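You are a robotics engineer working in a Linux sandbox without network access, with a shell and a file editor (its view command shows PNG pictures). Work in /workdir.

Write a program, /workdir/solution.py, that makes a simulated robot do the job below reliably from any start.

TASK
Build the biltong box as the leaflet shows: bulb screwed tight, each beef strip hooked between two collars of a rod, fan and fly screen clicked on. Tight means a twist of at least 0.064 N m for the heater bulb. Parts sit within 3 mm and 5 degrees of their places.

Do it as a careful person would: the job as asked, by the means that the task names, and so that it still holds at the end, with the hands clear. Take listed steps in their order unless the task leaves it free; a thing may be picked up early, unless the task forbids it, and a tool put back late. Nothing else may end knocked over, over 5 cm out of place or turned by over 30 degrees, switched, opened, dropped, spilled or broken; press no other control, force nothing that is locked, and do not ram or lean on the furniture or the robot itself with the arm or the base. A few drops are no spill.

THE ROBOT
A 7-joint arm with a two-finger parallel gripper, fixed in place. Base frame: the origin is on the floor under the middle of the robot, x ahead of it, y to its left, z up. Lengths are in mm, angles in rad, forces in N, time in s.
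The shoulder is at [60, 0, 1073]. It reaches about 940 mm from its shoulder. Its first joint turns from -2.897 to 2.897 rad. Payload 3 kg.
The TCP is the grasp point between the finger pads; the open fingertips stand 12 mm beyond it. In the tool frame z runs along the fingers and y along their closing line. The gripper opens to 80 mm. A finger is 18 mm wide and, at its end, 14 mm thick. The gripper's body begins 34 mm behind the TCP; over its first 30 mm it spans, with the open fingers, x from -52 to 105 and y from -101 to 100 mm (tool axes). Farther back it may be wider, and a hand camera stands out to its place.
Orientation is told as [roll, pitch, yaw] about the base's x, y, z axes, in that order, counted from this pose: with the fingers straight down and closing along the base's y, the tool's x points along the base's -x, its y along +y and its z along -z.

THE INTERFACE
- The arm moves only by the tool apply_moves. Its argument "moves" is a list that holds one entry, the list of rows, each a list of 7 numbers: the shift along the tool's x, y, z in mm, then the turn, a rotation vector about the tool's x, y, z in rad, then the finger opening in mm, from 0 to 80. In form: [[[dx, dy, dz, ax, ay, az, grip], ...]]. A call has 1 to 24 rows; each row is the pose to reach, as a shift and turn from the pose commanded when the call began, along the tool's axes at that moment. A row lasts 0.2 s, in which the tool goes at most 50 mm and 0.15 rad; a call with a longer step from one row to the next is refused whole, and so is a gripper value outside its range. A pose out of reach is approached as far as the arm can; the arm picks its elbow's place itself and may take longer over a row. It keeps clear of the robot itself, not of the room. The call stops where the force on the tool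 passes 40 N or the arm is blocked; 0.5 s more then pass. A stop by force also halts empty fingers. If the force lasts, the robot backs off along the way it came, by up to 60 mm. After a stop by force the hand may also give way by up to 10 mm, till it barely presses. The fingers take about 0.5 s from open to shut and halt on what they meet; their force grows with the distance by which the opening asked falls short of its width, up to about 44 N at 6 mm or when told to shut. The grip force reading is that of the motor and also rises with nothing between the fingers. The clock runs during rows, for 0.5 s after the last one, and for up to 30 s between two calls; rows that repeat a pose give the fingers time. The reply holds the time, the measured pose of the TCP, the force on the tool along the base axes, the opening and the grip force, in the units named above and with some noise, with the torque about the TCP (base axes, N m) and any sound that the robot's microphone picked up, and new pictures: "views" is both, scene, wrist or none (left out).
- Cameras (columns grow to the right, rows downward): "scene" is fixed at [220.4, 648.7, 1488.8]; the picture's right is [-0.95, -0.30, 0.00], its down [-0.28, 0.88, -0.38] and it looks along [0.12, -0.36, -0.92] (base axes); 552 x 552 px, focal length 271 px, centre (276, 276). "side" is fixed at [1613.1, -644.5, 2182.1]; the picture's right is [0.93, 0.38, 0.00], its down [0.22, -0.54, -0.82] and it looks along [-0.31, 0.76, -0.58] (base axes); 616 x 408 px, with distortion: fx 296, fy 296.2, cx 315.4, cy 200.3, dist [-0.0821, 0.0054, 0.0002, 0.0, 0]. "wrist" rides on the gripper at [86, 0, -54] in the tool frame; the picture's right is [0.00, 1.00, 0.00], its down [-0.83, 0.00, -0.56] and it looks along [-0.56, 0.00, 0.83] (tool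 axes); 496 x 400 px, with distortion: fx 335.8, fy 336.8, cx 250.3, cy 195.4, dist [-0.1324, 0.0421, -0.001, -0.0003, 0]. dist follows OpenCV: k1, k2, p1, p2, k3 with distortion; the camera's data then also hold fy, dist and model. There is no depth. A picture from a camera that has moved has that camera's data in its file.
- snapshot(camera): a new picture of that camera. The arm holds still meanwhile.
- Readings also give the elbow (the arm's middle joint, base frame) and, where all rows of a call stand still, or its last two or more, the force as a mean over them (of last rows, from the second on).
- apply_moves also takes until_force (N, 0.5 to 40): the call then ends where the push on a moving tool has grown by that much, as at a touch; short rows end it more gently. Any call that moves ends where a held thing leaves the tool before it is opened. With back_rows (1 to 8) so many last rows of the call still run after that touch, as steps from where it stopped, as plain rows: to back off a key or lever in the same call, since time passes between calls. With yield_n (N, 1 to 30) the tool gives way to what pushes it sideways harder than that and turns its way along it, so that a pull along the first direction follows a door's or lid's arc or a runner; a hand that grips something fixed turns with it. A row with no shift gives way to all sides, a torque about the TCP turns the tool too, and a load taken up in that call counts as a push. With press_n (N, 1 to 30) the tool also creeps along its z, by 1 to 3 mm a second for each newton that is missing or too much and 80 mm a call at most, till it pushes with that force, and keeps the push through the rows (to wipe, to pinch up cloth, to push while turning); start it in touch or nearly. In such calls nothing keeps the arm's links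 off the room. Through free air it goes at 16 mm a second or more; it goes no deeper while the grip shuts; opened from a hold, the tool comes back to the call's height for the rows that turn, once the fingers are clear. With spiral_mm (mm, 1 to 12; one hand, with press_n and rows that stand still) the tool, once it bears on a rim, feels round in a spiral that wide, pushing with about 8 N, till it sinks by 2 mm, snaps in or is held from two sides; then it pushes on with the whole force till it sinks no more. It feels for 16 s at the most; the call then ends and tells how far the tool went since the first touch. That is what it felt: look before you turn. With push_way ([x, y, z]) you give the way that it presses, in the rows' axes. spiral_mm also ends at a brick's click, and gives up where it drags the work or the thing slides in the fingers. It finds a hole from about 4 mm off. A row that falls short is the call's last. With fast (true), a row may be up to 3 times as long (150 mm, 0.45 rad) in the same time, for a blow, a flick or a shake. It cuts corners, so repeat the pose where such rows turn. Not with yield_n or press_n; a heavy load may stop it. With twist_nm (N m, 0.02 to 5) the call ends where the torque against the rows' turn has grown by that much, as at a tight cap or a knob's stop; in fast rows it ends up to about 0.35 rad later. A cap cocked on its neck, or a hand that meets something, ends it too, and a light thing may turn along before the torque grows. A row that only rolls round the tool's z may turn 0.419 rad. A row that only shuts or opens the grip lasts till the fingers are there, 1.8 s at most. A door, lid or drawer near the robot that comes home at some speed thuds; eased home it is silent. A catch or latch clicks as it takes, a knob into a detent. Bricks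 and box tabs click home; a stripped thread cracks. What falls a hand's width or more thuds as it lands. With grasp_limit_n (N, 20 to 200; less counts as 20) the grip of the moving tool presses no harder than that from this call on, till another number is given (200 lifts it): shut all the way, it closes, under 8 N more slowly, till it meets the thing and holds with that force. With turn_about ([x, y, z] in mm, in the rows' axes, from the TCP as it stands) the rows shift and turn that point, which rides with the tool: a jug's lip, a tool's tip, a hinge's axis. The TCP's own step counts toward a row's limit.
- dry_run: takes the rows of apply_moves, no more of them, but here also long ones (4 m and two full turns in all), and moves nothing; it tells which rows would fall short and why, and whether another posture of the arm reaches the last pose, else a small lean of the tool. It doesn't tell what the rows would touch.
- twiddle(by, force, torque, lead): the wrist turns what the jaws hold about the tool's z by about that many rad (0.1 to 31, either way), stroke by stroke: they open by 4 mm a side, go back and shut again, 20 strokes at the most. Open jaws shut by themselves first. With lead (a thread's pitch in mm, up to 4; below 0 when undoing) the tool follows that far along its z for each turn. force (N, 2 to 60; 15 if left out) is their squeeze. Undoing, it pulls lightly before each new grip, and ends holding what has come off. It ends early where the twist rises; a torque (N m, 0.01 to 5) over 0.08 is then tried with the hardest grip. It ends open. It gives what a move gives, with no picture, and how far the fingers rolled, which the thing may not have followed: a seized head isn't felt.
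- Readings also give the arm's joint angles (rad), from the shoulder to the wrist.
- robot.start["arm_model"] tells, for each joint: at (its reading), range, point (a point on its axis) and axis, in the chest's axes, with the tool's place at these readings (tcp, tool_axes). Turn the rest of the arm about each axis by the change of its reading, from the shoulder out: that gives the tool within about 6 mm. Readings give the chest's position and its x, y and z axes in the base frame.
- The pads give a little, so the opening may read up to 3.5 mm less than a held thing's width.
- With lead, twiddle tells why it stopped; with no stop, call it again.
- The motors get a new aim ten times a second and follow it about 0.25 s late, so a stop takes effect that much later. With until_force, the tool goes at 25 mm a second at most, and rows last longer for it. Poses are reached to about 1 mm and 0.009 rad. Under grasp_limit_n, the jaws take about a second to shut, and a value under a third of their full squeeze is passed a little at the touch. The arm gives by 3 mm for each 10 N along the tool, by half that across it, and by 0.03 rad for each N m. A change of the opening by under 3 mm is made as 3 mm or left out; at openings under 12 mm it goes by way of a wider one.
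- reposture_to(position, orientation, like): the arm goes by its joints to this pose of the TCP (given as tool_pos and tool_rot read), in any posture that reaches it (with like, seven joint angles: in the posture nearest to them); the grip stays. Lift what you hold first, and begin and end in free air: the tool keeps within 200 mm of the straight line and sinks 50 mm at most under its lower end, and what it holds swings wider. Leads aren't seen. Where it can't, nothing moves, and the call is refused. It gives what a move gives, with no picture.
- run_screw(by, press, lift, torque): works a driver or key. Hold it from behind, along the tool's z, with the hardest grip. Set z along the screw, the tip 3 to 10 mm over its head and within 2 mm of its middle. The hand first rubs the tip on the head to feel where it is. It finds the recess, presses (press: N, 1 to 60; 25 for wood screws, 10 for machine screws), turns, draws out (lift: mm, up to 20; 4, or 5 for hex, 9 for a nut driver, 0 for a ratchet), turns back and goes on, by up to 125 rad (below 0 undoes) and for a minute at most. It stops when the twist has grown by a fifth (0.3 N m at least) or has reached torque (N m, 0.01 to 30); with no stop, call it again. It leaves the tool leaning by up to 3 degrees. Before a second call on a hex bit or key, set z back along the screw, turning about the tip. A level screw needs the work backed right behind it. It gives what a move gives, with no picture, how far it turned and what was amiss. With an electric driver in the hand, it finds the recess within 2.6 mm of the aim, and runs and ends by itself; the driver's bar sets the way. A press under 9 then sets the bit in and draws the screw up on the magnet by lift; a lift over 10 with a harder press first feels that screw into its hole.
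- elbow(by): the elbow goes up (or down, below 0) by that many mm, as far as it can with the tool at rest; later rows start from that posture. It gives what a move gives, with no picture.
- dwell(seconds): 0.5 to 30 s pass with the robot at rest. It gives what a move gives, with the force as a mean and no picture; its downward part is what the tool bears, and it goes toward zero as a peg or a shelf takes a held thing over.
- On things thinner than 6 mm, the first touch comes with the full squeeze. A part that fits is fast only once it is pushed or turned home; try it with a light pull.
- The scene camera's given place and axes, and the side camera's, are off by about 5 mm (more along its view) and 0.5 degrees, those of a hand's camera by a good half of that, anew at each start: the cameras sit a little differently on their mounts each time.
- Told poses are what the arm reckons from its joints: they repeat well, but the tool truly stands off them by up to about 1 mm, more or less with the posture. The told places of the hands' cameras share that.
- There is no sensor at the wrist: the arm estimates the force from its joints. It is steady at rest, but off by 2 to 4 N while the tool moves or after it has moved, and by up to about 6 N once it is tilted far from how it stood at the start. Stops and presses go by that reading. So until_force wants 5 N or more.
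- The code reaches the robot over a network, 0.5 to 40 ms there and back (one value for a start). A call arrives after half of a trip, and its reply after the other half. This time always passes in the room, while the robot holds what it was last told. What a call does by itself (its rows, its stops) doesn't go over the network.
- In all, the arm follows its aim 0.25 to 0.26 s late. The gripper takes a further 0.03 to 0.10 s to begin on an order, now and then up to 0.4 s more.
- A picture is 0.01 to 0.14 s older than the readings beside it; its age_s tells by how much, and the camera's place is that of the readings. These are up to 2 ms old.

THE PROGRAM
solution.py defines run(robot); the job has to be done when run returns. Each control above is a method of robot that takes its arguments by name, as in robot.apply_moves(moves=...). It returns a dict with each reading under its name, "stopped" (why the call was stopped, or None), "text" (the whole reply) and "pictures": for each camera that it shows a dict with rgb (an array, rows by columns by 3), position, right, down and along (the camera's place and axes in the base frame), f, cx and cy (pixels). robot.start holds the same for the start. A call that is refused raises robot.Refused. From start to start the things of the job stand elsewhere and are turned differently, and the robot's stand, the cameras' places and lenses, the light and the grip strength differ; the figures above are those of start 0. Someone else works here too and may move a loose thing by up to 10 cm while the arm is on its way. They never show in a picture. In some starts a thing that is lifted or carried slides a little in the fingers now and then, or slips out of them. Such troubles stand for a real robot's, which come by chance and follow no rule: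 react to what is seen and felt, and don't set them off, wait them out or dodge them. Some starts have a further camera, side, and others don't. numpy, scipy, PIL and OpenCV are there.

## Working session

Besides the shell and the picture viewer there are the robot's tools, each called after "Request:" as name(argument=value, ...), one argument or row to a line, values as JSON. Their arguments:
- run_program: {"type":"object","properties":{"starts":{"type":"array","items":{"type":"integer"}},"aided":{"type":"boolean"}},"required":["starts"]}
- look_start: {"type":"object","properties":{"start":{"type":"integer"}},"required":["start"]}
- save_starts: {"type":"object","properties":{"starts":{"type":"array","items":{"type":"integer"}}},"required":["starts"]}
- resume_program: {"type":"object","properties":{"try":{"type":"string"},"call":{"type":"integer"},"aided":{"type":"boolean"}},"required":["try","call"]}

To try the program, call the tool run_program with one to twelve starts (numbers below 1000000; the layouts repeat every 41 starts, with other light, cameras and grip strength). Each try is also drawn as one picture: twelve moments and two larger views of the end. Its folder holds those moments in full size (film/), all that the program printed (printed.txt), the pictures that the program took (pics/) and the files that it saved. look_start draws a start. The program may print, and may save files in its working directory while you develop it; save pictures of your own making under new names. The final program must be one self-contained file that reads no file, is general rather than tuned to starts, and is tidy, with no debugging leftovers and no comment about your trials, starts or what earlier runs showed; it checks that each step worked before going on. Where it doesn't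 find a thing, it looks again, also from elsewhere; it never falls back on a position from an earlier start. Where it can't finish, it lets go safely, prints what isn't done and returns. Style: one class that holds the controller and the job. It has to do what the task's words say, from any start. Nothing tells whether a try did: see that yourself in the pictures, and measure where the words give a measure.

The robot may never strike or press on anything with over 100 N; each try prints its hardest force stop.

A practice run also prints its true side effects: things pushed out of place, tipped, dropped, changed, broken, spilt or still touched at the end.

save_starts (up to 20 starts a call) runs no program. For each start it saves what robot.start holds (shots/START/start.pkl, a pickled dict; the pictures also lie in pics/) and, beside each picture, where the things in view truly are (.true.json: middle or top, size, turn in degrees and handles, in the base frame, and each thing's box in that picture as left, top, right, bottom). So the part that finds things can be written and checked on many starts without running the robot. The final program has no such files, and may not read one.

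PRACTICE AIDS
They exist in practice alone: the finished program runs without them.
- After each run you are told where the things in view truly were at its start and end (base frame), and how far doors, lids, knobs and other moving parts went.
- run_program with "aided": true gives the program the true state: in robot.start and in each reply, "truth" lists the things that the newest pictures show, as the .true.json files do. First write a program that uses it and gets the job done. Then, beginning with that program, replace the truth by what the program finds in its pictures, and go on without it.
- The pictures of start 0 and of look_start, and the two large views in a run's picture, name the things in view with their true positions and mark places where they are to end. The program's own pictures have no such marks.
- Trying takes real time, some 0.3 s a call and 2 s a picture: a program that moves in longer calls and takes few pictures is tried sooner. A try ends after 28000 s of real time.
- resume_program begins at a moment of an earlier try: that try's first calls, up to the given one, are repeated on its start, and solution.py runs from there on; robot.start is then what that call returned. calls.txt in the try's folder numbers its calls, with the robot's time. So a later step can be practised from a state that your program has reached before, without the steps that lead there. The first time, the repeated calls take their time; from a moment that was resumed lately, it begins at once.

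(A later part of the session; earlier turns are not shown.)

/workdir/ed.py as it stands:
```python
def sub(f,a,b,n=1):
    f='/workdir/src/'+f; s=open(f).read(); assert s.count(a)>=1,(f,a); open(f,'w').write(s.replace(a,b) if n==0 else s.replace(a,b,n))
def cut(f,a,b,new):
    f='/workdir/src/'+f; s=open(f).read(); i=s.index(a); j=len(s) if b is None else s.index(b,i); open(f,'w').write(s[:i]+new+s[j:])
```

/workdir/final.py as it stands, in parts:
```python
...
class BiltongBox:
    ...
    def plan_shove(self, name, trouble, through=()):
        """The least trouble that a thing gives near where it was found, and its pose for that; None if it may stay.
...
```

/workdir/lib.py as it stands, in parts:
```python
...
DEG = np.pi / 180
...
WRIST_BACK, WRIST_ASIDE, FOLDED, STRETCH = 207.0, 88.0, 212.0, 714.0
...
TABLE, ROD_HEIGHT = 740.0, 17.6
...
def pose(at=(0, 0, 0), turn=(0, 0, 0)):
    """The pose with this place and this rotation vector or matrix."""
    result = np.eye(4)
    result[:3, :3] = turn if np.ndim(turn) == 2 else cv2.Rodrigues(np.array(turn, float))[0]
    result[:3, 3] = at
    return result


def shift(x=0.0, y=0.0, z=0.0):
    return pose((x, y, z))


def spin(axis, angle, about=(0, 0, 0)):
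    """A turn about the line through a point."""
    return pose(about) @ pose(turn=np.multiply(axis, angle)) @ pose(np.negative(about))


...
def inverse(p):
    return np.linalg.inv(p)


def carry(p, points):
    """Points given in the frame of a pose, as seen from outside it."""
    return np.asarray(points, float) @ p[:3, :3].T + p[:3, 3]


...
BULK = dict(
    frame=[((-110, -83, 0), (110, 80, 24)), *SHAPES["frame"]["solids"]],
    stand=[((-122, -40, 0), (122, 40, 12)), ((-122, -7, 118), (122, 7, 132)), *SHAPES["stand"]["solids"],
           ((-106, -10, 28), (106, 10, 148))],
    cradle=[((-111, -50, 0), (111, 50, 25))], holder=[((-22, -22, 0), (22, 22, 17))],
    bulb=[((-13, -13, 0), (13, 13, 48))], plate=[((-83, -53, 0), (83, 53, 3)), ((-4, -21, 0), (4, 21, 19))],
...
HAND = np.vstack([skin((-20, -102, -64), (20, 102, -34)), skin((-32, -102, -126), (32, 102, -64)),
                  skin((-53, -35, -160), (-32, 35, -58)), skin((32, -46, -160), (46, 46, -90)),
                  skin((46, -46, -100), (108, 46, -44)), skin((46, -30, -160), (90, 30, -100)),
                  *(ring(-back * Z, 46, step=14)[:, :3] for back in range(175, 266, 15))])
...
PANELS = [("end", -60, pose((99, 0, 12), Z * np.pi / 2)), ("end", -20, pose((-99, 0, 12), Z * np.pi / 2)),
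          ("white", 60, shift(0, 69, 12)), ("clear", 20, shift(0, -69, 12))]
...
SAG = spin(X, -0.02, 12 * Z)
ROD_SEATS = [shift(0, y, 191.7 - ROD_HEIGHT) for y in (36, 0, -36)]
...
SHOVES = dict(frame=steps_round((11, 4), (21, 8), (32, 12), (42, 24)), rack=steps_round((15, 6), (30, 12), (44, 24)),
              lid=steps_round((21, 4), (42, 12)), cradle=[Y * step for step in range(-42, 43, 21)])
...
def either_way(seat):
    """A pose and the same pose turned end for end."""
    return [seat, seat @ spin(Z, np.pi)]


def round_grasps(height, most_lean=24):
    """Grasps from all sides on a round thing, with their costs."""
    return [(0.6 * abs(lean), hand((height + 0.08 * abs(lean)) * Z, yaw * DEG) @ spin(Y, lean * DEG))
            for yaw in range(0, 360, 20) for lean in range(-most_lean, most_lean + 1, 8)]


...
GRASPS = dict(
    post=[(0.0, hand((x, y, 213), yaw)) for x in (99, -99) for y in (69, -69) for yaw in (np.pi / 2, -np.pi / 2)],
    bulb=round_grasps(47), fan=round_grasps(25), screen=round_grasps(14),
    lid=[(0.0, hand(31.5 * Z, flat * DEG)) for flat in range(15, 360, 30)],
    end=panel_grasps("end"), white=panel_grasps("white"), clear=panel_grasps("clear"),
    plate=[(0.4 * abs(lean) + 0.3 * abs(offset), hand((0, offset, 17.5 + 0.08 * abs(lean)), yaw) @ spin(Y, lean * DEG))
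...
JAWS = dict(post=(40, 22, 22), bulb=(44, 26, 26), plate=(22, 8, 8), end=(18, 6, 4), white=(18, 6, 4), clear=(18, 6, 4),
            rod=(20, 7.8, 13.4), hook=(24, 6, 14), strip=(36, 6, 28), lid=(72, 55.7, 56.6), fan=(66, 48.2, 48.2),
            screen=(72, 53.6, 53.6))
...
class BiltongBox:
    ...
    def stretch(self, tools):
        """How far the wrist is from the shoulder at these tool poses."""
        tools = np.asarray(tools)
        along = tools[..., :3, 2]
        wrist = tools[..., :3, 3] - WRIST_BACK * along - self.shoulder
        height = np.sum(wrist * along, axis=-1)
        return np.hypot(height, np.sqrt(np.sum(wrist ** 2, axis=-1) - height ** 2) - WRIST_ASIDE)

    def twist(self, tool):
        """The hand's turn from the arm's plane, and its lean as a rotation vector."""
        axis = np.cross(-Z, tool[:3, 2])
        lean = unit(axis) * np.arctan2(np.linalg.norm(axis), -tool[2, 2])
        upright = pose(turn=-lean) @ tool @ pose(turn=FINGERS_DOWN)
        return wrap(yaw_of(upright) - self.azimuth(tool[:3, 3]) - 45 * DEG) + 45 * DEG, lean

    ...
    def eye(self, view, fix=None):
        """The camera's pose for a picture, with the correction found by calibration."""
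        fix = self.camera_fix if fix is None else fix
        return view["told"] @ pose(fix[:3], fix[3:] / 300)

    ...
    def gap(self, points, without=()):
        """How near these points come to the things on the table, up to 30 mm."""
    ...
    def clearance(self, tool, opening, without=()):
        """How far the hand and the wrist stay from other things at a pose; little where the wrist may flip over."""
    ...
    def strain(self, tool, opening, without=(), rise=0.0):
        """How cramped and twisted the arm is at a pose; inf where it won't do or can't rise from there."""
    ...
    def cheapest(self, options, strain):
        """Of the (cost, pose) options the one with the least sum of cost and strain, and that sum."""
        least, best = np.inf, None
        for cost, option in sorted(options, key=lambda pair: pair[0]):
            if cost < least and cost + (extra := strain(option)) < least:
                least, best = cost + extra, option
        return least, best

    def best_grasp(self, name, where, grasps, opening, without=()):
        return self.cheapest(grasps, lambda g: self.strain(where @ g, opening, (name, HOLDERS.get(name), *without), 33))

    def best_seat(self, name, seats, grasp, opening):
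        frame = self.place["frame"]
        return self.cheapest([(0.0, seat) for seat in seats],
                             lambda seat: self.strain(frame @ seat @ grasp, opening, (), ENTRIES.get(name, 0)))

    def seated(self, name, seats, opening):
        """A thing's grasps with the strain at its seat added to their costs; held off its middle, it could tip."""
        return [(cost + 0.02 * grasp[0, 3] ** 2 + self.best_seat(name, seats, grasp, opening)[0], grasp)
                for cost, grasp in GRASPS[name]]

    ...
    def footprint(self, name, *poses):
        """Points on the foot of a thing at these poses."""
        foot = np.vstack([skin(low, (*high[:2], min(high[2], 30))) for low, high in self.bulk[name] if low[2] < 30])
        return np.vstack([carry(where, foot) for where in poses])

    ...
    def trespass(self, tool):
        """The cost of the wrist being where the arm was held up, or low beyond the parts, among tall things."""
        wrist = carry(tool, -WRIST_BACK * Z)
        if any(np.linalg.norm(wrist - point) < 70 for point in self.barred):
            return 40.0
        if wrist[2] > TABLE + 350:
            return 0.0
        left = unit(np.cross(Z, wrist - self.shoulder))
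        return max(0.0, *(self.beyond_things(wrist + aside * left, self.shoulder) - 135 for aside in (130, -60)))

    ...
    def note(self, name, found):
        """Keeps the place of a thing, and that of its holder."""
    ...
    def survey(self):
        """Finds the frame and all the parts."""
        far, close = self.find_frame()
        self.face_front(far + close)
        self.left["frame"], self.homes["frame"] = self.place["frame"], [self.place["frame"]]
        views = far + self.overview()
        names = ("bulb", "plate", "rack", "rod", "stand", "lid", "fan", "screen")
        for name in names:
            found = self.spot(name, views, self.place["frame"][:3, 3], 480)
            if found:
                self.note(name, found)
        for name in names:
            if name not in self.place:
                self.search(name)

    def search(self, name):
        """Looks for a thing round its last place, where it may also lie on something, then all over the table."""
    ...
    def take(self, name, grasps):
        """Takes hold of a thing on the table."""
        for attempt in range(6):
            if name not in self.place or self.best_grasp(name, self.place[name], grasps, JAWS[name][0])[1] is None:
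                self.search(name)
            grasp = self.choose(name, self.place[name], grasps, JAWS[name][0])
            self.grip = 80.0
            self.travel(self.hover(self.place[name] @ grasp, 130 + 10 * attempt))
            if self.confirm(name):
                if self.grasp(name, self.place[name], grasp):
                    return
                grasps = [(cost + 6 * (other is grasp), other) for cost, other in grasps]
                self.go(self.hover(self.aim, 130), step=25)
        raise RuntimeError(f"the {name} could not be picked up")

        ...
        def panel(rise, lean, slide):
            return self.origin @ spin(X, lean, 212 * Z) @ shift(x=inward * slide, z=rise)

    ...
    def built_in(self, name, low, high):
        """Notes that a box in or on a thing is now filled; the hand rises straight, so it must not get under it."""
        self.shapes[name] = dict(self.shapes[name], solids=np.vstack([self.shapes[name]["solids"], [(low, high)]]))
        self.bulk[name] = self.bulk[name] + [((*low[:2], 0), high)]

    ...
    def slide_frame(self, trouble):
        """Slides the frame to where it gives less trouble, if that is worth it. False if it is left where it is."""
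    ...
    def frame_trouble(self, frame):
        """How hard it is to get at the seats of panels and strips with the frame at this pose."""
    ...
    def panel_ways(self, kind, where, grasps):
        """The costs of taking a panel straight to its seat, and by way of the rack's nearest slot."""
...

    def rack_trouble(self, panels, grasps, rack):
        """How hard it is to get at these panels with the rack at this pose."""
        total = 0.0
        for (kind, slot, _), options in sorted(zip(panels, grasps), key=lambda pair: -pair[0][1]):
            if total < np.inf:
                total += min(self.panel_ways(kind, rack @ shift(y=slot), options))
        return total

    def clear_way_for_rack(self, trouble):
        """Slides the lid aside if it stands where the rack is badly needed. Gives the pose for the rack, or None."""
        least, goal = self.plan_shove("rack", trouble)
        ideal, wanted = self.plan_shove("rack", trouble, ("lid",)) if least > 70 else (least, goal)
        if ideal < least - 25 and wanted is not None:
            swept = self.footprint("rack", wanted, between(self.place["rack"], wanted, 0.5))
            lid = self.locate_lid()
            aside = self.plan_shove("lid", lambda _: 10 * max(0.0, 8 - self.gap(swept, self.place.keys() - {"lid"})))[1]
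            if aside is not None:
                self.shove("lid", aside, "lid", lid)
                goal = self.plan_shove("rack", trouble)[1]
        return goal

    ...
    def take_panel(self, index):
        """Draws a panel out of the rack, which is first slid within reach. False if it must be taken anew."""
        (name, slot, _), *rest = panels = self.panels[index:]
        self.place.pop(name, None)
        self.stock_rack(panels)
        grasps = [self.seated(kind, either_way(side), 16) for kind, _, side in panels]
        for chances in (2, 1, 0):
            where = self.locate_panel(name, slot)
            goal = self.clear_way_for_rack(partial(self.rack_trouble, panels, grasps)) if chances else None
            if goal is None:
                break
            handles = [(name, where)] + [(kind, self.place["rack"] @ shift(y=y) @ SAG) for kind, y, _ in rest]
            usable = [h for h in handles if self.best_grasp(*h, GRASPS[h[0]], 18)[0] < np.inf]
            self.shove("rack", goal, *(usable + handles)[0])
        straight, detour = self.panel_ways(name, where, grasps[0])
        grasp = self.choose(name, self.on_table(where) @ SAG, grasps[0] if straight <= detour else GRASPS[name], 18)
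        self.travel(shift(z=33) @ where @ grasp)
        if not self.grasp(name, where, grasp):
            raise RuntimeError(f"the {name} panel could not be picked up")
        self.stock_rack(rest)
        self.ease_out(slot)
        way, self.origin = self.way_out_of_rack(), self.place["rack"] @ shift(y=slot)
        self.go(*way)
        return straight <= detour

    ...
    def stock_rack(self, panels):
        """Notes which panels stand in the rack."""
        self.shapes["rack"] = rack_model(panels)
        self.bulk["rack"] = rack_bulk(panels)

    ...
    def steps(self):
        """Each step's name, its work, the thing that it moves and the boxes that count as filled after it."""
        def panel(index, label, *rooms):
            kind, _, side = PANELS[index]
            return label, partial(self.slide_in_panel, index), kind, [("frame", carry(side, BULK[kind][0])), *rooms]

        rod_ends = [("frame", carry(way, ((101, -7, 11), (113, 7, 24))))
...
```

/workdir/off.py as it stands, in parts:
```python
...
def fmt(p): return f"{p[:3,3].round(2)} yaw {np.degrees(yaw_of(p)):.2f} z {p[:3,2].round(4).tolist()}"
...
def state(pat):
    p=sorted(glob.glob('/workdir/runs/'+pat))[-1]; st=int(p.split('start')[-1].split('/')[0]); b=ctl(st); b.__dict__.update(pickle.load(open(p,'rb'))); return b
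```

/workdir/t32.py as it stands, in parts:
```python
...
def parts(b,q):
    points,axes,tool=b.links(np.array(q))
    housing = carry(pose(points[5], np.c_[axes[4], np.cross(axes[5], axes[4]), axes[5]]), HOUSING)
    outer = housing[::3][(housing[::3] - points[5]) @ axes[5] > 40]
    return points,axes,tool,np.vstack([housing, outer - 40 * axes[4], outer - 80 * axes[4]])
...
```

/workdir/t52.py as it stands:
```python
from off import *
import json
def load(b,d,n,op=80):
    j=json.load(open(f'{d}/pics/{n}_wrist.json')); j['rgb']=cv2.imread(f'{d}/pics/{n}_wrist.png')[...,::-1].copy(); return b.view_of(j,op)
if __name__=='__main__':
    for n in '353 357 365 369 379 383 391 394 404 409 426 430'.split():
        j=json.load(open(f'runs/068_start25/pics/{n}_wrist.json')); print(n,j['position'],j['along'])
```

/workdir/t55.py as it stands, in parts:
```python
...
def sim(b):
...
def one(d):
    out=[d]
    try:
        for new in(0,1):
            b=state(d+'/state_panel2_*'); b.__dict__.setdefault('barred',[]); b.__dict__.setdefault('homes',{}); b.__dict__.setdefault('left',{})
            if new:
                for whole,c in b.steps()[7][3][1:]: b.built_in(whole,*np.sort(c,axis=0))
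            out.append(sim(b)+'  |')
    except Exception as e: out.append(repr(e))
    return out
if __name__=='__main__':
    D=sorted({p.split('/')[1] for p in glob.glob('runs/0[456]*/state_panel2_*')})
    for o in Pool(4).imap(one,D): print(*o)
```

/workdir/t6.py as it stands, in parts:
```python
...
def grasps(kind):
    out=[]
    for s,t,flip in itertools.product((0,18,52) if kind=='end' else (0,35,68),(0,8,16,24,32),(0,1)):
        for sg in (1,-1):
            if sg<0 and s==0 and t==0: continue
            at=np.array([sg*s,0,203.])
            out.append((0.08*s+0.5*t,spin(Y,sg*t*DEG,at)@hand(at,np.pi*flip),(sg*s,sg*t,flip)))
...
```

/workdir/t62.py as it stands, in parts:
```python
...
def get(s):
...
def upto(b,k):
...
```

```bash
cd /workdir && cat > t63.py <<'E'
from t62 import *
import time
b=get(100); upto(b,7); b.stock_rack(PANELS[2:]); home=b.place['rack']
b.homes['rack']=[home]
seen=pose((344.84,778.48,740),Z*-71.7*DEG); b.place['rack']=b.left['rack']=seen
where=seen@pose((-1.83,60.71,0),Z*-0.35*DEG)
for lab,w in(('meas',where@SAG),('nom',seen@shift(y=60)@SAG)):
    print(lab)
    for c,g in sorted(GRASPS['white'],key=lambda p:p[0]):
        st=b.stretch([w@g,shift(z=33)@w@g]).max()
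        if st<720: print(f"  c{c:.1f} off{g[0,3]:.0f} lean{np.degrees(np.arcsin(g[0,2])):.0f} st{st:.1f} tw{b.twist(w@g)[0]:.2f} room{b.clearance(w@g,18,('white','rack')):.1f} hand{b.gap(carry(w@g,HAND)):.1f} strain {b.strain(w@g,18,('white','rack'),33):.1f}")
E
python3 t63.py
```

```text
meas
  c16.0 off0 lean-32 st713.8 tw3.86 room-inf hand0.3 strain inf
  c16.0 off0 lean-32 st713.8 tw0.71 room-6.0 hand-6.0 strain inf
  c19.6 off0 lean-32 st714.5 tw3.86 room-inf hand9.3 strain inf
  c19.6 off0 lean-32 st714.5 tw0.72 room-6.0 hand-6.0 strain inf
  c24.4 off35 lean-24 st707.3 tw3.89 room14.0 hand14.0 strain inf
  c24.4 off35 lean-24 st707.3 tw0.74 room-5.7 hand-5.7 strain inf
  c28.1 off66 lean-16 st705.0 tw3.91 room18.3 hand18.3 strain inf
  c28.1 off66 lean-16 st705.0 tw0.77 room-0.8 hand-0.8 strain inf
  c28.1 off82 lean-8 st714.2 tw-2.36 room14.4 hand14.4 strain inf
  c28.1 off82 lean-8 st714.2 tw0.79 room7.6 hand7.6 strain inf
  c28.4 off35 lean-32 st690.6 tw3.88 room-inf hand6.0 strain inf
  c28.4 off35 lean-32 st690.6 tw0.74 room-5.6 hand-5.6 strain inf
  c32.1 off66 lean-24 st686.6 tw3.91 room10.3 hand10.3 strain inf
  c32.1 off66 lean-24 st686.6 tw0.77 room-2.9 hand-2.9 strain inf
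  c32.1 off82 lean-16 st694.3 tw3.93 room9.3 hand9.3 strain inf
  c32.1 off82 lean-16 st694.3 tw0.78 room-1.1 hand-1.1 strain inf
  c36.1 off66 lean-32 st670.2 tw3.91 room-inf hand0.2 strain inf
  c36.1 off66 lean-32 st670.2 tw0.77 room-5.3 hand-5.3 strain inf
  c36.1 off82 lean-24 st676.1 tw3.92 room5.0 hand5.0 strain inf
  c36.1 off82 lean-24 st676.1 tw0.78 room-1.4 hand-1.4 strain inf
  c40.1 off82 lean-32 st660.0 tw3.92 room-inf hand1.6 strain inf
  c40.1 off82 lean-32 st660.0 tw0.78 room-1.6 hand-1.6 strain inf
  c44.1 off82 lean-40 st646.2 tw3.92 room-1.5 hand-1.5 strain inf
  c44.1 off82 lean-40 st646.2 tw0.78 room-1.7 hand-1.7 strain inf
  c48.1 off82 lean-48 st635.1 tw3.92 room-5.0 hand-5.0 strain inf
  c48.1 off82 lean-48 st635.1 tw0.78 room-5.0 hand-5.0 strain inf
nom
  c16.0 off0 lean-32 st712.5 tw3.86 room-inf hand0.3 strain inf
  c16.0 off0 lean-32 st712.5 tw0.72 room-5.8 hand-5.8 strain inf
  c19.6 off0 lean-32 st713.2 tw3.86 room-inf hand9.3 strain inf
  c19.6 off0 lean-32 st713.2 tw0.72 room-5.8 hand-5.8 strain inf
  c24.4 off35 lean-24 st706.1 tw3.89 room13.0 hand13.0 strain inf
  c24.4 off35 lean-24 st706.1 tw0.75 room-6.2 hand-6.2 strain inf
  c28.1 off66 lean-16 st703.8 tw3.92 room18.3 hand18.3 strain inf
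  c28.1 off66 lean-16 st703.8 tw0.78 room-1.3 hand-1.3 strain inf
  c28.1 off82 lean-8 st712.9 tw-2.35 room13.3 hand13.3 strain inf
  c28.1 off82 lean-8 st712.9 tw0.79 room7.4 hand7.4 strain 19.4
  c28.4 off35 lean-32 st689.5 tw3.89 room-inf hand4.5 strain inf
  c28.4 off35 lean-32 st689.5 tw0.75 room-6.0 hand-6.0 strain inf
  c32.1 off66 lean-24 st685.5 tw3.92 room10.5 hand10.5 strain inf
  c32.1 off66 lean-24 st685.5 tw0.78 room-2.0 hand-2.0 strain inf
  c32.1 off82 lean-16 st693.3 tw-2.35 room8.3 hand8.3 strain inf
  c32.1 off82 lean-16 st693.3 tw0.79 room-0.6 hand-0.6 strain inf
  c36.1 off66 lean-32 st669.3 tw3.92 room-inf hand0.2 strain inf
  c36.1 off66 lean-32 st669.3 tw0.78 room-6.7 hand-6.7 strain inf
  c36.1 off82 lean-24 st675.2 tw-2.35 room4.1 hand4.1 strain inf
  c36.1 off82 lean-24 st675.2 tw0.79 room-1.5 hand-1.5 strain inf
  c40.1 off82 lean-32 st659.2 tw-2.35 room2.1 hand2.1 strain inf
  c40.1 off82 lean-32 st659.2 tw0.79 room-1.9 hand-1.9 strain inf
  c44.1 off82 lean-40 st645.4 tw-2.35 room-1.3 hand-1.3 strain inf
  c44.1 off82 lean-40 st645.4 tw0.79 room-1.3 hand-1.3 strain inf
  c48.1 off82 lean-48 st634.4 tw-2.36 room-6.2 hand-6.2 strain inf
  c48.1 off82 lean-48 st634.4 tw0.79 room-6.2 hand-6.2 strain inf
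```

```bash
cd /workdir && cat > t64.py <<'E'
from t62 import *
import time
from multiprocessing import Pool
b=get(100); upto(b,7); b.stock_rack(PANELS[2:]); home=b.place['rack']
panels=PANELS[2:]; grasps=[b.seated(k,either_way(s),16) for k,_,s in panels]
foot=b.footprint('rack',np.eye(4))
def one(a):
    step,turn=a; goal=home@pose(step,Z*turn*DEG); b.place['rack']=goal
    g=b.gap(carry(goal,foot),('rack','rod'))
    if g<3.9: return None
    out=[]
    for off in (shift(0,60),shift(-2,61),shift(-3,64)):
        out.append(min(b.panel_ways('white',goal@off,grasps[0])))
    if out[0]==np.inf: return None
    return step[:2].round(),round(turn),round(g,1),np.round(out),round(min(b.panel_ways('clear',goal@shift(y=20),grasps[1])))if min(b.panel_ways('clear',goal@shift(y=20),grasps[1]))<1e9 else 'inf'
if __name__=='__main__':
    print('end pose rel home',fmt(inverse(home)@pose((344.84,778.48,740),Z*-71.7*DEG)))
    for o in Pool(2).map(one,list(itertools.product(SHOVES['rack'],np.linspace(-26,26,15)))):
        if o: print(*o)
E
time python3 t64.py
```

```text
end pose rel home [ 12.15 -43.03   0.  ] yaw -25.84 z [0.0, 0.0, 1.0]
[15.  0.] -19 30.0 [125.  inf  inf] 109
[ -8. -13.] -15 30.0 [141. 139. 141.] 109
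[ -0. -30.] -19 25.5 [ 93.  inf 116.] 80
[ 15. -26.] -19 27.9 [ 93. 112. 115.] 79
[ 26. -15.] -15 21.5 [125. 126.  inf] 89
[-38. -22.] -15 26.9 [144. 140. 143.] 106
[-31. -31.] -15 19.1 [135. 131. 130.] 101
[-22. -38.] -15 15.0 [110. 108. 111.] 81
[-11. -43.] -19 9.2 [90. inf 89.] 75
[-11. -43.] -15 13.6 [97. 95. 96.] 75
[ -0. -44.] -19 11.7 [90. 90. 89.] 72
[ -0. -44.] -15 15.0 [91. 93. inf] 72
[ 11. -43.] -26 11.4 [78. inf inf] 56
[ 11. -43.] -19 17.2 [85. 85. 88.] 70
[ 11. -43.] -15 18.9 [87. 88. 91.] 71
[ 11. -43.] -11 20.9 [110.  inf  inf] 52
[ 22. -38.] -19 19.2 [83. 85. 88.] 69
[ 22. -38.] -15 20.8 [ 98.  97. 106.] 71
[ 31. -31.] -19 11.7 [ 89. 107. 108.] 74
[ 38. -22.] -19 7.2 [112. 114. 111.] 78
[ 43. -11.] -22 5.7 [114. 116.  inf] 84
real	0m22.937s
user	0m43.841s
sys	0m0.089s
```

```bash
cd /workdir && cat > p60.py <<'E'
from ed import *
sub('20_models.py','''def round_grasps(''','''def lining(kind, side):
    """A box behind a built-in panel, which by itself is thin enough to pass between the points of HAND."""
    half, inward = BULK[kind][0][1][0], -np.sign(side[:3, 1] @ side[:3, 3])
    return carry(side, ((-half, 0, 12), (half, 14 * inward, 150)))


def round_grasps(''')
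sub('70_job.py','''            return label, partial(self.slide_in_panel, index), kind, [("frame", carry(side, BULK[kind][0])), *rooms]
''','''            wall = [("frame", carry(side, BULK[kind][0])), ("frame", lining(kind, side))]
            return label, partial(self.slide_in_panel, index), kind, [*wall, *rooms]
''')
cut('70_job.py','    def rack_trouble(','    def clear_way_for_rack(','''    def rack_trouble(self, panels, rack):
        """How hard it is to get at panels, each a kind, a pose in the rack and grasps, with the rack at this pose."""
        total = 0.0
        for kind, spot, grasps in sorted(panels, key=lambda panel: -panel[1][1, 3]):
            if total < np.inf:
                total += min(self.panel_ways(kind, rack @ spot, grasps))
        return total

''')
sub('70_job.py','''            goal = self.clear_way_for_rack(partial(self.rack_trouble, panels, grasps)) if chances else None
''','''            spots = [inverse(self.place["rack"]) @ where] + [shift(y=y) for _, y, _ in rest]
            stock = [(kind, spot, options) for (kind, *_), spot, options in zip(panels, spots, grasps)]
            goal = self.clear_way_for_rack(partial(self.rack_trouble, stock)) if chances else None
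''')
E
python3 p60.py && cat src/*.py > lib.py && cat > t65.py <<'E'
from t62 import *
from t55 import sim
b=get(106); upto(b,8); b.stock_rack(PANELS[3:])
rod=pose((362.3,241.2,740),Z*126.35*DEG)
two=[b.place['rod'],b.place['cradle']@b.spare_rods[0]]
b.spare_rods=[]; b.note('rod',[rod])
c,g=b.best_grasp('rod',rod,GRASPS['rod'],20); print('106',c,None if g is None else (fmt(g),b.clearance(rod@g,20,('rod','cradle'))))
if g is not None:
    H=carry(inverse(b.place['frame'])@rod@g,HAND); print('hand y in frame',H[H[:,2]<224][:,1].min())
    H=inverse(g); print('seat',b.cheapest([(abs(h[1,2])/DEG*.5,h) for h in [H@spin(X,r*DEG,ROD_HEIGHT*Z) for r in range(-36,37,3)]],lambda h:b.best_seat('rod',either_way(ROD_SEATS[2]),inverse(h),16)[0])[0])
b=get(106); upto(b,8); b.stock_rack(PANELS[3:]); b.note('rod',two+[rod]); print(sim(b))
E
time python3 t65.py
```

```text
106 34.6968801934137 ('[ 0.    1.55 22.36] yaw 180.00 z [0.0, -0.309, -0.9511]', 2.0)
hand y in frame 77.31274181678317
seat 8.57567734285276
4/r20/S/24 2/r20/-/11 5/r16/-/9
real	0m22.745s
user	0m22.879s
sys	0m0.064s
```

```bash
cd /workdir && cat > p61.py <<'E'
from ed import *
sub('50_find.py','''        for name in names:
            if name not in self.place:
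                self.search(name)
''','''        for name in names:
            if name not in self.place or name == "rod" and len(self.spare_rods) + 1 < len(ROD_SEATS):
                self.search(name)
''')
sub('45_room.py','''        """The cost of the wrist being where the arm was held up, or low beyond the parts, among tall things."""
        wrist = carry(tool, -WRIST_BACK * Z)
        if any(np.linalg.norm(wrist - point) < 70 for point in self.barred):
            return 40.0
''','''        """The cost of the wrist being at or under a place where it was held up, or low beyond the parts."""
        wrist = carry(tool, -WRIST_BACK * Z)
        for away in (wrist - point for point in self.barred):
            if np.linalg.norm(away) < 70 or away[2] < 0 and np.linalg.norm(away[:2]) < 30:
                return 40.0
''')
sub('60_hand.py','''        """Takes hold of a thing on the table."""
        for attempt in range(6):
            if name not in self.place or self.best_grasp(name, self.place[name], grasps, JAWS[name][0])[1] is None:
                self.search(name)
''','''        """Takes hold of a thing on the table; if only the frame is in the way, that is slid aside."""
        def trouble(frame=None):
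            cost = self.best_grasp(name, self.place[name], grasps, JAWS[name][0])[0]
            return cost if frame is None or cost == np.inf else cost + self.frame_trouble(frame)

        for attempt in range(6):
            if name not in self.place or trouble() == np.inf:
                self.search(name)
                if trouble() == np.inf:
                    self.slide_frame(trouble)
''')
E
python3 p61.py && cat src/*.py > lib.py && cat > t66.py <<'E'
from off import *
from multiprocessing import Pool
def costs(b):
    rods=[b.place['rod']]+[b.place['cradle']@r for r in b.spare_rods]
    out=[b.best_grasp('rod',r,GRASPS['rod'],20)[0] for r in rods]
    for n in('rod',): b.place.pop(n)
    return out+[b.best_grasp(n,b.place[n],GRASPS[n],JAWS[n][0])[0] for n in('lid','fan','screen')]
def one(d):
    out=[d]
    try:
        for new in(0,1):
            b=state(d+'/state_panel2_*'); b.__dict__.setdefault('barred',[]); b.__dict__.setdefault('homes',{}); b.__dict__.setdefault('left',{})
            for whole,c in b.steps()[7][3][2:]: b.built_in(whole,*np.sort(c,axis=0))
            if new:
                for k,_,s in PANELS: b.built_in('frame',*np.sort(lining(k,s),axis=0))
            out.append(np.round(costs(b)))
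    except Exception as e: out.append(repr(e))
    return out
if __name__=='__main__':
    D={}
    for p in sorted(glob.glob('runs/0[456]*/state_panel2_*')): d=p.split('/')[1]; D[int(d.split('start')[1])%41]=d
    for o in Pool(2).imap(one,[D[k] for k in sorted(D)]): print(*o)
E
time timeout 150 python3 t66.py
```

```text
063_start82 [ 2.  6. 23.  0.  1.  0.] [ 2.  6. inf  0.  1.  0.]
063_start83 [ 2.  2. 16.  0.  0. 13.] [ 2.  4. 31.  0.  0. 13.]
063_start84 [ 2.  2.  2.  0.  0. 13.] [ 2.  2.  2.  0.  0. 13.]
063_start85 [ 2. 17. inf  0.  1.  1.] [ 2. 17. inf  0.  1.  1.]
065_start86 [ 2.  9. 45.  0.  2.  1.] [ 2.  9. 45.  0.  2.  1.]
064_start87 [ 2.  7. inf  0.  1.  8.] [ 2.  7. inf  0.  1.  8.]
063_start88 [2. 2. 8. 0. 0. 9.] [ 2.  2. 17.  0.  0.  9.]
050_start48 [2. 2. 8. 0. 1. 2.] [ 2.  2. 30.  0.  1.  2.]
050_start49 [ 4. 14. 43.  0.  0.  7.] [ 9. inf inf  0.  0.  7.]
050_start50 [ 2.  2. 28.  0.  1.  2.] [ 2.  4. 43.  0.  1.  2.]
050_start51 [16.  4.  3.  0.  1.  0.] [16.  4. 21.  0.  1.  0.]
050_start52 [ 2.  7. 27.  0.  8.  7.] [ 2. 24. inf  0.  8.  7.]
050_start53 [ 2. 10. 31.  0.  0.  7.] [ 2. 10. inf  0.  0.  7.]
056_start54 [4. 2. 2. 0. 2. 2.] [4. 2. 2. 0. 2. 2.]
056_start55 [16.  9. inf  0.  0.  0.] [16.  9. inf  0.  0.  0.]
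056_start56 [ 2.  2. 23.  0.  0.  1.] [ 2.  2. 23.  0.  0.  1.]
056_start57 [ 2. 10. inf  0.  0. 12.] [ 2. 10. inf  0.  0. 12.]
063_start58 [ 2.  2. 23.  0.  0.  1.] [ 2.  5. inf  0.  0.  1.]
063_start59 [11. 28. 47.  0.  8.  0.] [11. 28. 47.  0.  8.  0.]
063_start60 [ 8.  2.  2.  0.  0. 12.] [ 8.  2.  7.  0.  0. 12.]
real	0m17.003s
user	0m31.156s
sys	0m0.182s
```

```bash
cd /workdir && cat > t67.py <<'E'
from off import *
from t55 import sim
from multiprocessing import Pool
def one(d):
    out=[d]
    try:
        b=state(d+'/state_panel2_*'); b.__dict__.setdefault('barred',[]); b.__dict__.setdefault('homes',{}); b.__dict__.setdefault('left',{})
        for whole,c in b.steps()[7][3][2:]: b.built_in(whole,*np.sort(c,axis=0))
        for k,_,s in PANELS[:3]: b.built_in('frame',*np.sort(lining(k,s),axis=0))
        out.append(sim(b))
    except Exception as e: out.append(repr(e))
    return out
if __name__=='__main__':
    D={}
    for p in sorted(glob.glob('runs/0[456]*/state_panel2_*')): d=p.split('/')[1]; D[int(d.split('start')[1])%41]=d
    for o in Pool(2).imap(one,[D[k] for k in sorted(D)]): print(*o,flush=True)
E
time timeout 240 python3 t67.py; python3 mkfinal.py && python3 lint.py final.py; diff final.py final_v3.py
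```

```text
063_start82 2/r20/S/24 2/r20/-/11 5/r17/-/8
063_start83 2/r20/-/24 2/r20/-/11 16/r15/-/9
063_start84 2/r20/-/24 2/r20/-/11 2/r20/-/9
063_start85 2/r20/S/24 2/r20/-/11 7/r15/-/9
065_start86 2/r20/S/24 2/r20/-/11 8/r15/-/8
064_start87 2/r20/S/24 2/r20/-/11 5/r15/-/8
063_start88 2/r20/-/24 2/r20/-/11 8/r15/-/9
050_start48 2/r20/-/24 2/r20/-/11 8/r15/-/9
050_start49 4/r20/-/24 14/r10/-/11 43/r2/-/6
050_start50 2/r20/-/24 2/r20/S/11 8/r15/-/9
050_start51 16/r15/-/22 4/r20/-/11 3/r17/-/9
050_start52 2/r20/S/24 2/r20/-/11 5/r15/-/8
050_start53 2/r20/S/24 2/r20/-/11 6/r15/-/8
056_start54 4/r20/-/24 2/r20/-/11 2/r20/-/8
056_start55 16/r15/S/20 5/r20/-/9 12/r10/-/6
056_start56 2/r20/-/24 2/r20/-/11 23/r7/-/9
056_start57 2/r20/S/24 10/r13/-/11 37/r3/S/5
063_start58 2/r20/S/24 2/r20/-/11 4/r18/-/9
063_start59 11/r13/S/22 17/r16/-/5 19/r18/-/27
063_start60 8/r15/-/24 2/r20/-/11 2/r20/-/9
2097 lines
nodoc unit; nodoc wrap; nodoc shift; nodoc inverse; nodoc rotvec; nodoc yaw_of; nodoc between; nodoc moved; nodoc top_face; nodoc frame_model; nodoc bulb_model; nodoc plate_model; nodoc rod_model; nodoc lid_model; nodoc hook_model; nodoc is_beef; unused arg strip_model y
nodoc stand_model; nodoc panel_model; unused arg rack_model x
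nodoc rack_bulk; nodoc run; nodoc part; nodoc __init__; nodoc tool; nodoc force; nodoc azimuth; nodoc reaches; nodoc line; nodoc sample; nodoc best_grasp; nodoc best_seat; nodoc polar; nodoc distance; nodoc locate_frame; nodoc locate_lid; nodoc hover; nodoc heading; nodoc height_over; nodoc tips_over_table; nodoc lift; nodoc unhook; nodoc best_peg; nodoc match; nodoc posed; nodoc misses; nodoc cost; nodoc best; nodoc sight; nodoc trouble; nodoc panel; nodoc panel; 374,379d373
< def lining(kind, side):
<     """A box behind a built-in panel, which by itself is thin enough to pass between the points of HAND."""
<     half, inward = BULK[kind][0][1][0], -np.sign(side[:3, 1] @ side[:3, 3])
<     return carry(side, ((-half, 0, 12), (half, 14 * inward, 150)))
< 
< 
975c969
<         """The cost of the wrist being at or under a place where it was held up, or low beyond the parts."""
---
>         """The cost of the wrist being where the arm was held up, or low beyond the parts, among tall things."""
977,979c971,972
<         for away in (wrist - point for point in self.barred):
<             if np.linalg.norm(away) < 70 or away[2] < 0 and np.linalg.norm(away[:2]) < 30:
<                 return 40.0
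---
>         if any(np.linalg.norm(wrist - point) < 70 for point in self.barred):
>             return 40.0
1161c1154
<             if name not in self.place or name == "rod" and len(self.spare_rods) + 1 < len(ROD_SEATS):
---
>             if name not in self.place:
1366,1370c1359
<         """Takes hold of a thing on the table; if only the frame is in the way, that is slid aside."""
<         def trouble(frame=None):
<             cost = self.best_grasp(name, self.place[name], grasps, JAWS[name][0])[0]
<             return cost if frame is None or cost == np.inf else cost + self.frame_trouble(frame)
< 
---
>         """Takes hold of a thing on the table."""
1372c1361
<             if name not in self.place or trouble() == np.inf:
---
>             if name not in self.place or self.best_grasp(name, self.place[name], grasps, JAWS[name][0])[1] is None:
1374,1375d1362
<                 if trouble() == np.inf:
<                     self.slide_frame(trouble)
1850,1851c1837,1838
<     def rack_trouble(self, panels, rack):
<         """How hard it is to get at panels, each a kind, a pose in the rack and grasps, with the rack at this pose."""
---
>     def rack_trouble(self, panels, grasps, rack):
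>         """How hard it is to get at these panels with the rack at this pose."""
1853c1840
<         for kind, spot, grasps in sorted(panels, key=lambda panel: -panel[1][1, 3]):
---
>         for (kind, slot, _), options in sorted(zip(panels, grasps), key=lambda pair: -pair[0][1]):
1855c1842
<                 total += min(self.panel_ways(kind, rack @ spot, grasps))
---
>                 total += min(self.panel_ways(kind, rack @ shift(y=slot), options))
1893,1895c1880
<             spots = [inverse(self.place["rack"]) @ where] + [shift(y=y) for _, y, _ in rest]
<             stock = [(kind, spot, options) for (kind, *_), spot, options in zip(panels, spots, grasps)]
<             goal = self.clear_way_for_rack(partial(self.rack_trouble, stock)) if chances else None
---
>             goal = self.clear_way_for_rack(partial(self.rack_trouble, panels, grasps)) if chances else None
2042,2043c2027
<             wall = [("frame", carry(side, BULK[kind][0])), ("frame", lining(kind, side))]
<             return label, partial(self.slide_in_panel, index), kind, [*wall, *rooms]
---
>             return label, partial(self.slide_in_panel, index), kind, [("frame", carry(side, BULK[kind][0])), *rooms]
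real	2m30.963s
user	4m53.710s
sys	0m0.664s
```

```bash
cd /workdir && cp final.py final_v4.py && cp final.py solution.py && cp -r src src_v12 && python3 -m py_compile solution.py && md5sum solution.py && cat > t68.py <<'E'
from t62 import *
b=get(100); upto(b,7); panels=PANELS[2:]; b.stock_rack(panels); b.homes['rack']=[b.place['rack']]
b.place['rack']=b.left['rack']=pose((344.84,778.48,740),Z*-71.7*DEG)
grasps=[b.seated(k,either_way(s),16) for k,_,s in panels]
spots=[pose((-1.83,60.71,0),Z*-0.35*DEG),shift(y=20)]
stock=[(kind,spot,options) for (kind,*_),spot,options in zip(panels,spots,grasps)]
least,goal=b.plan_shove('rack',partial(b.rack_trouble,stock)); print(least,fmt(inverse(b.homes['rack'][0])@goal))
E
timeout 100 python3 t68.py
```

```text
3487dadcb5cf7d82a55512bdf37af102  solution.py
169.11074834683444 [ 11.39 -42.5    0.  ] yaw -18.57 z [0.0, 0.0, 1.0]
```

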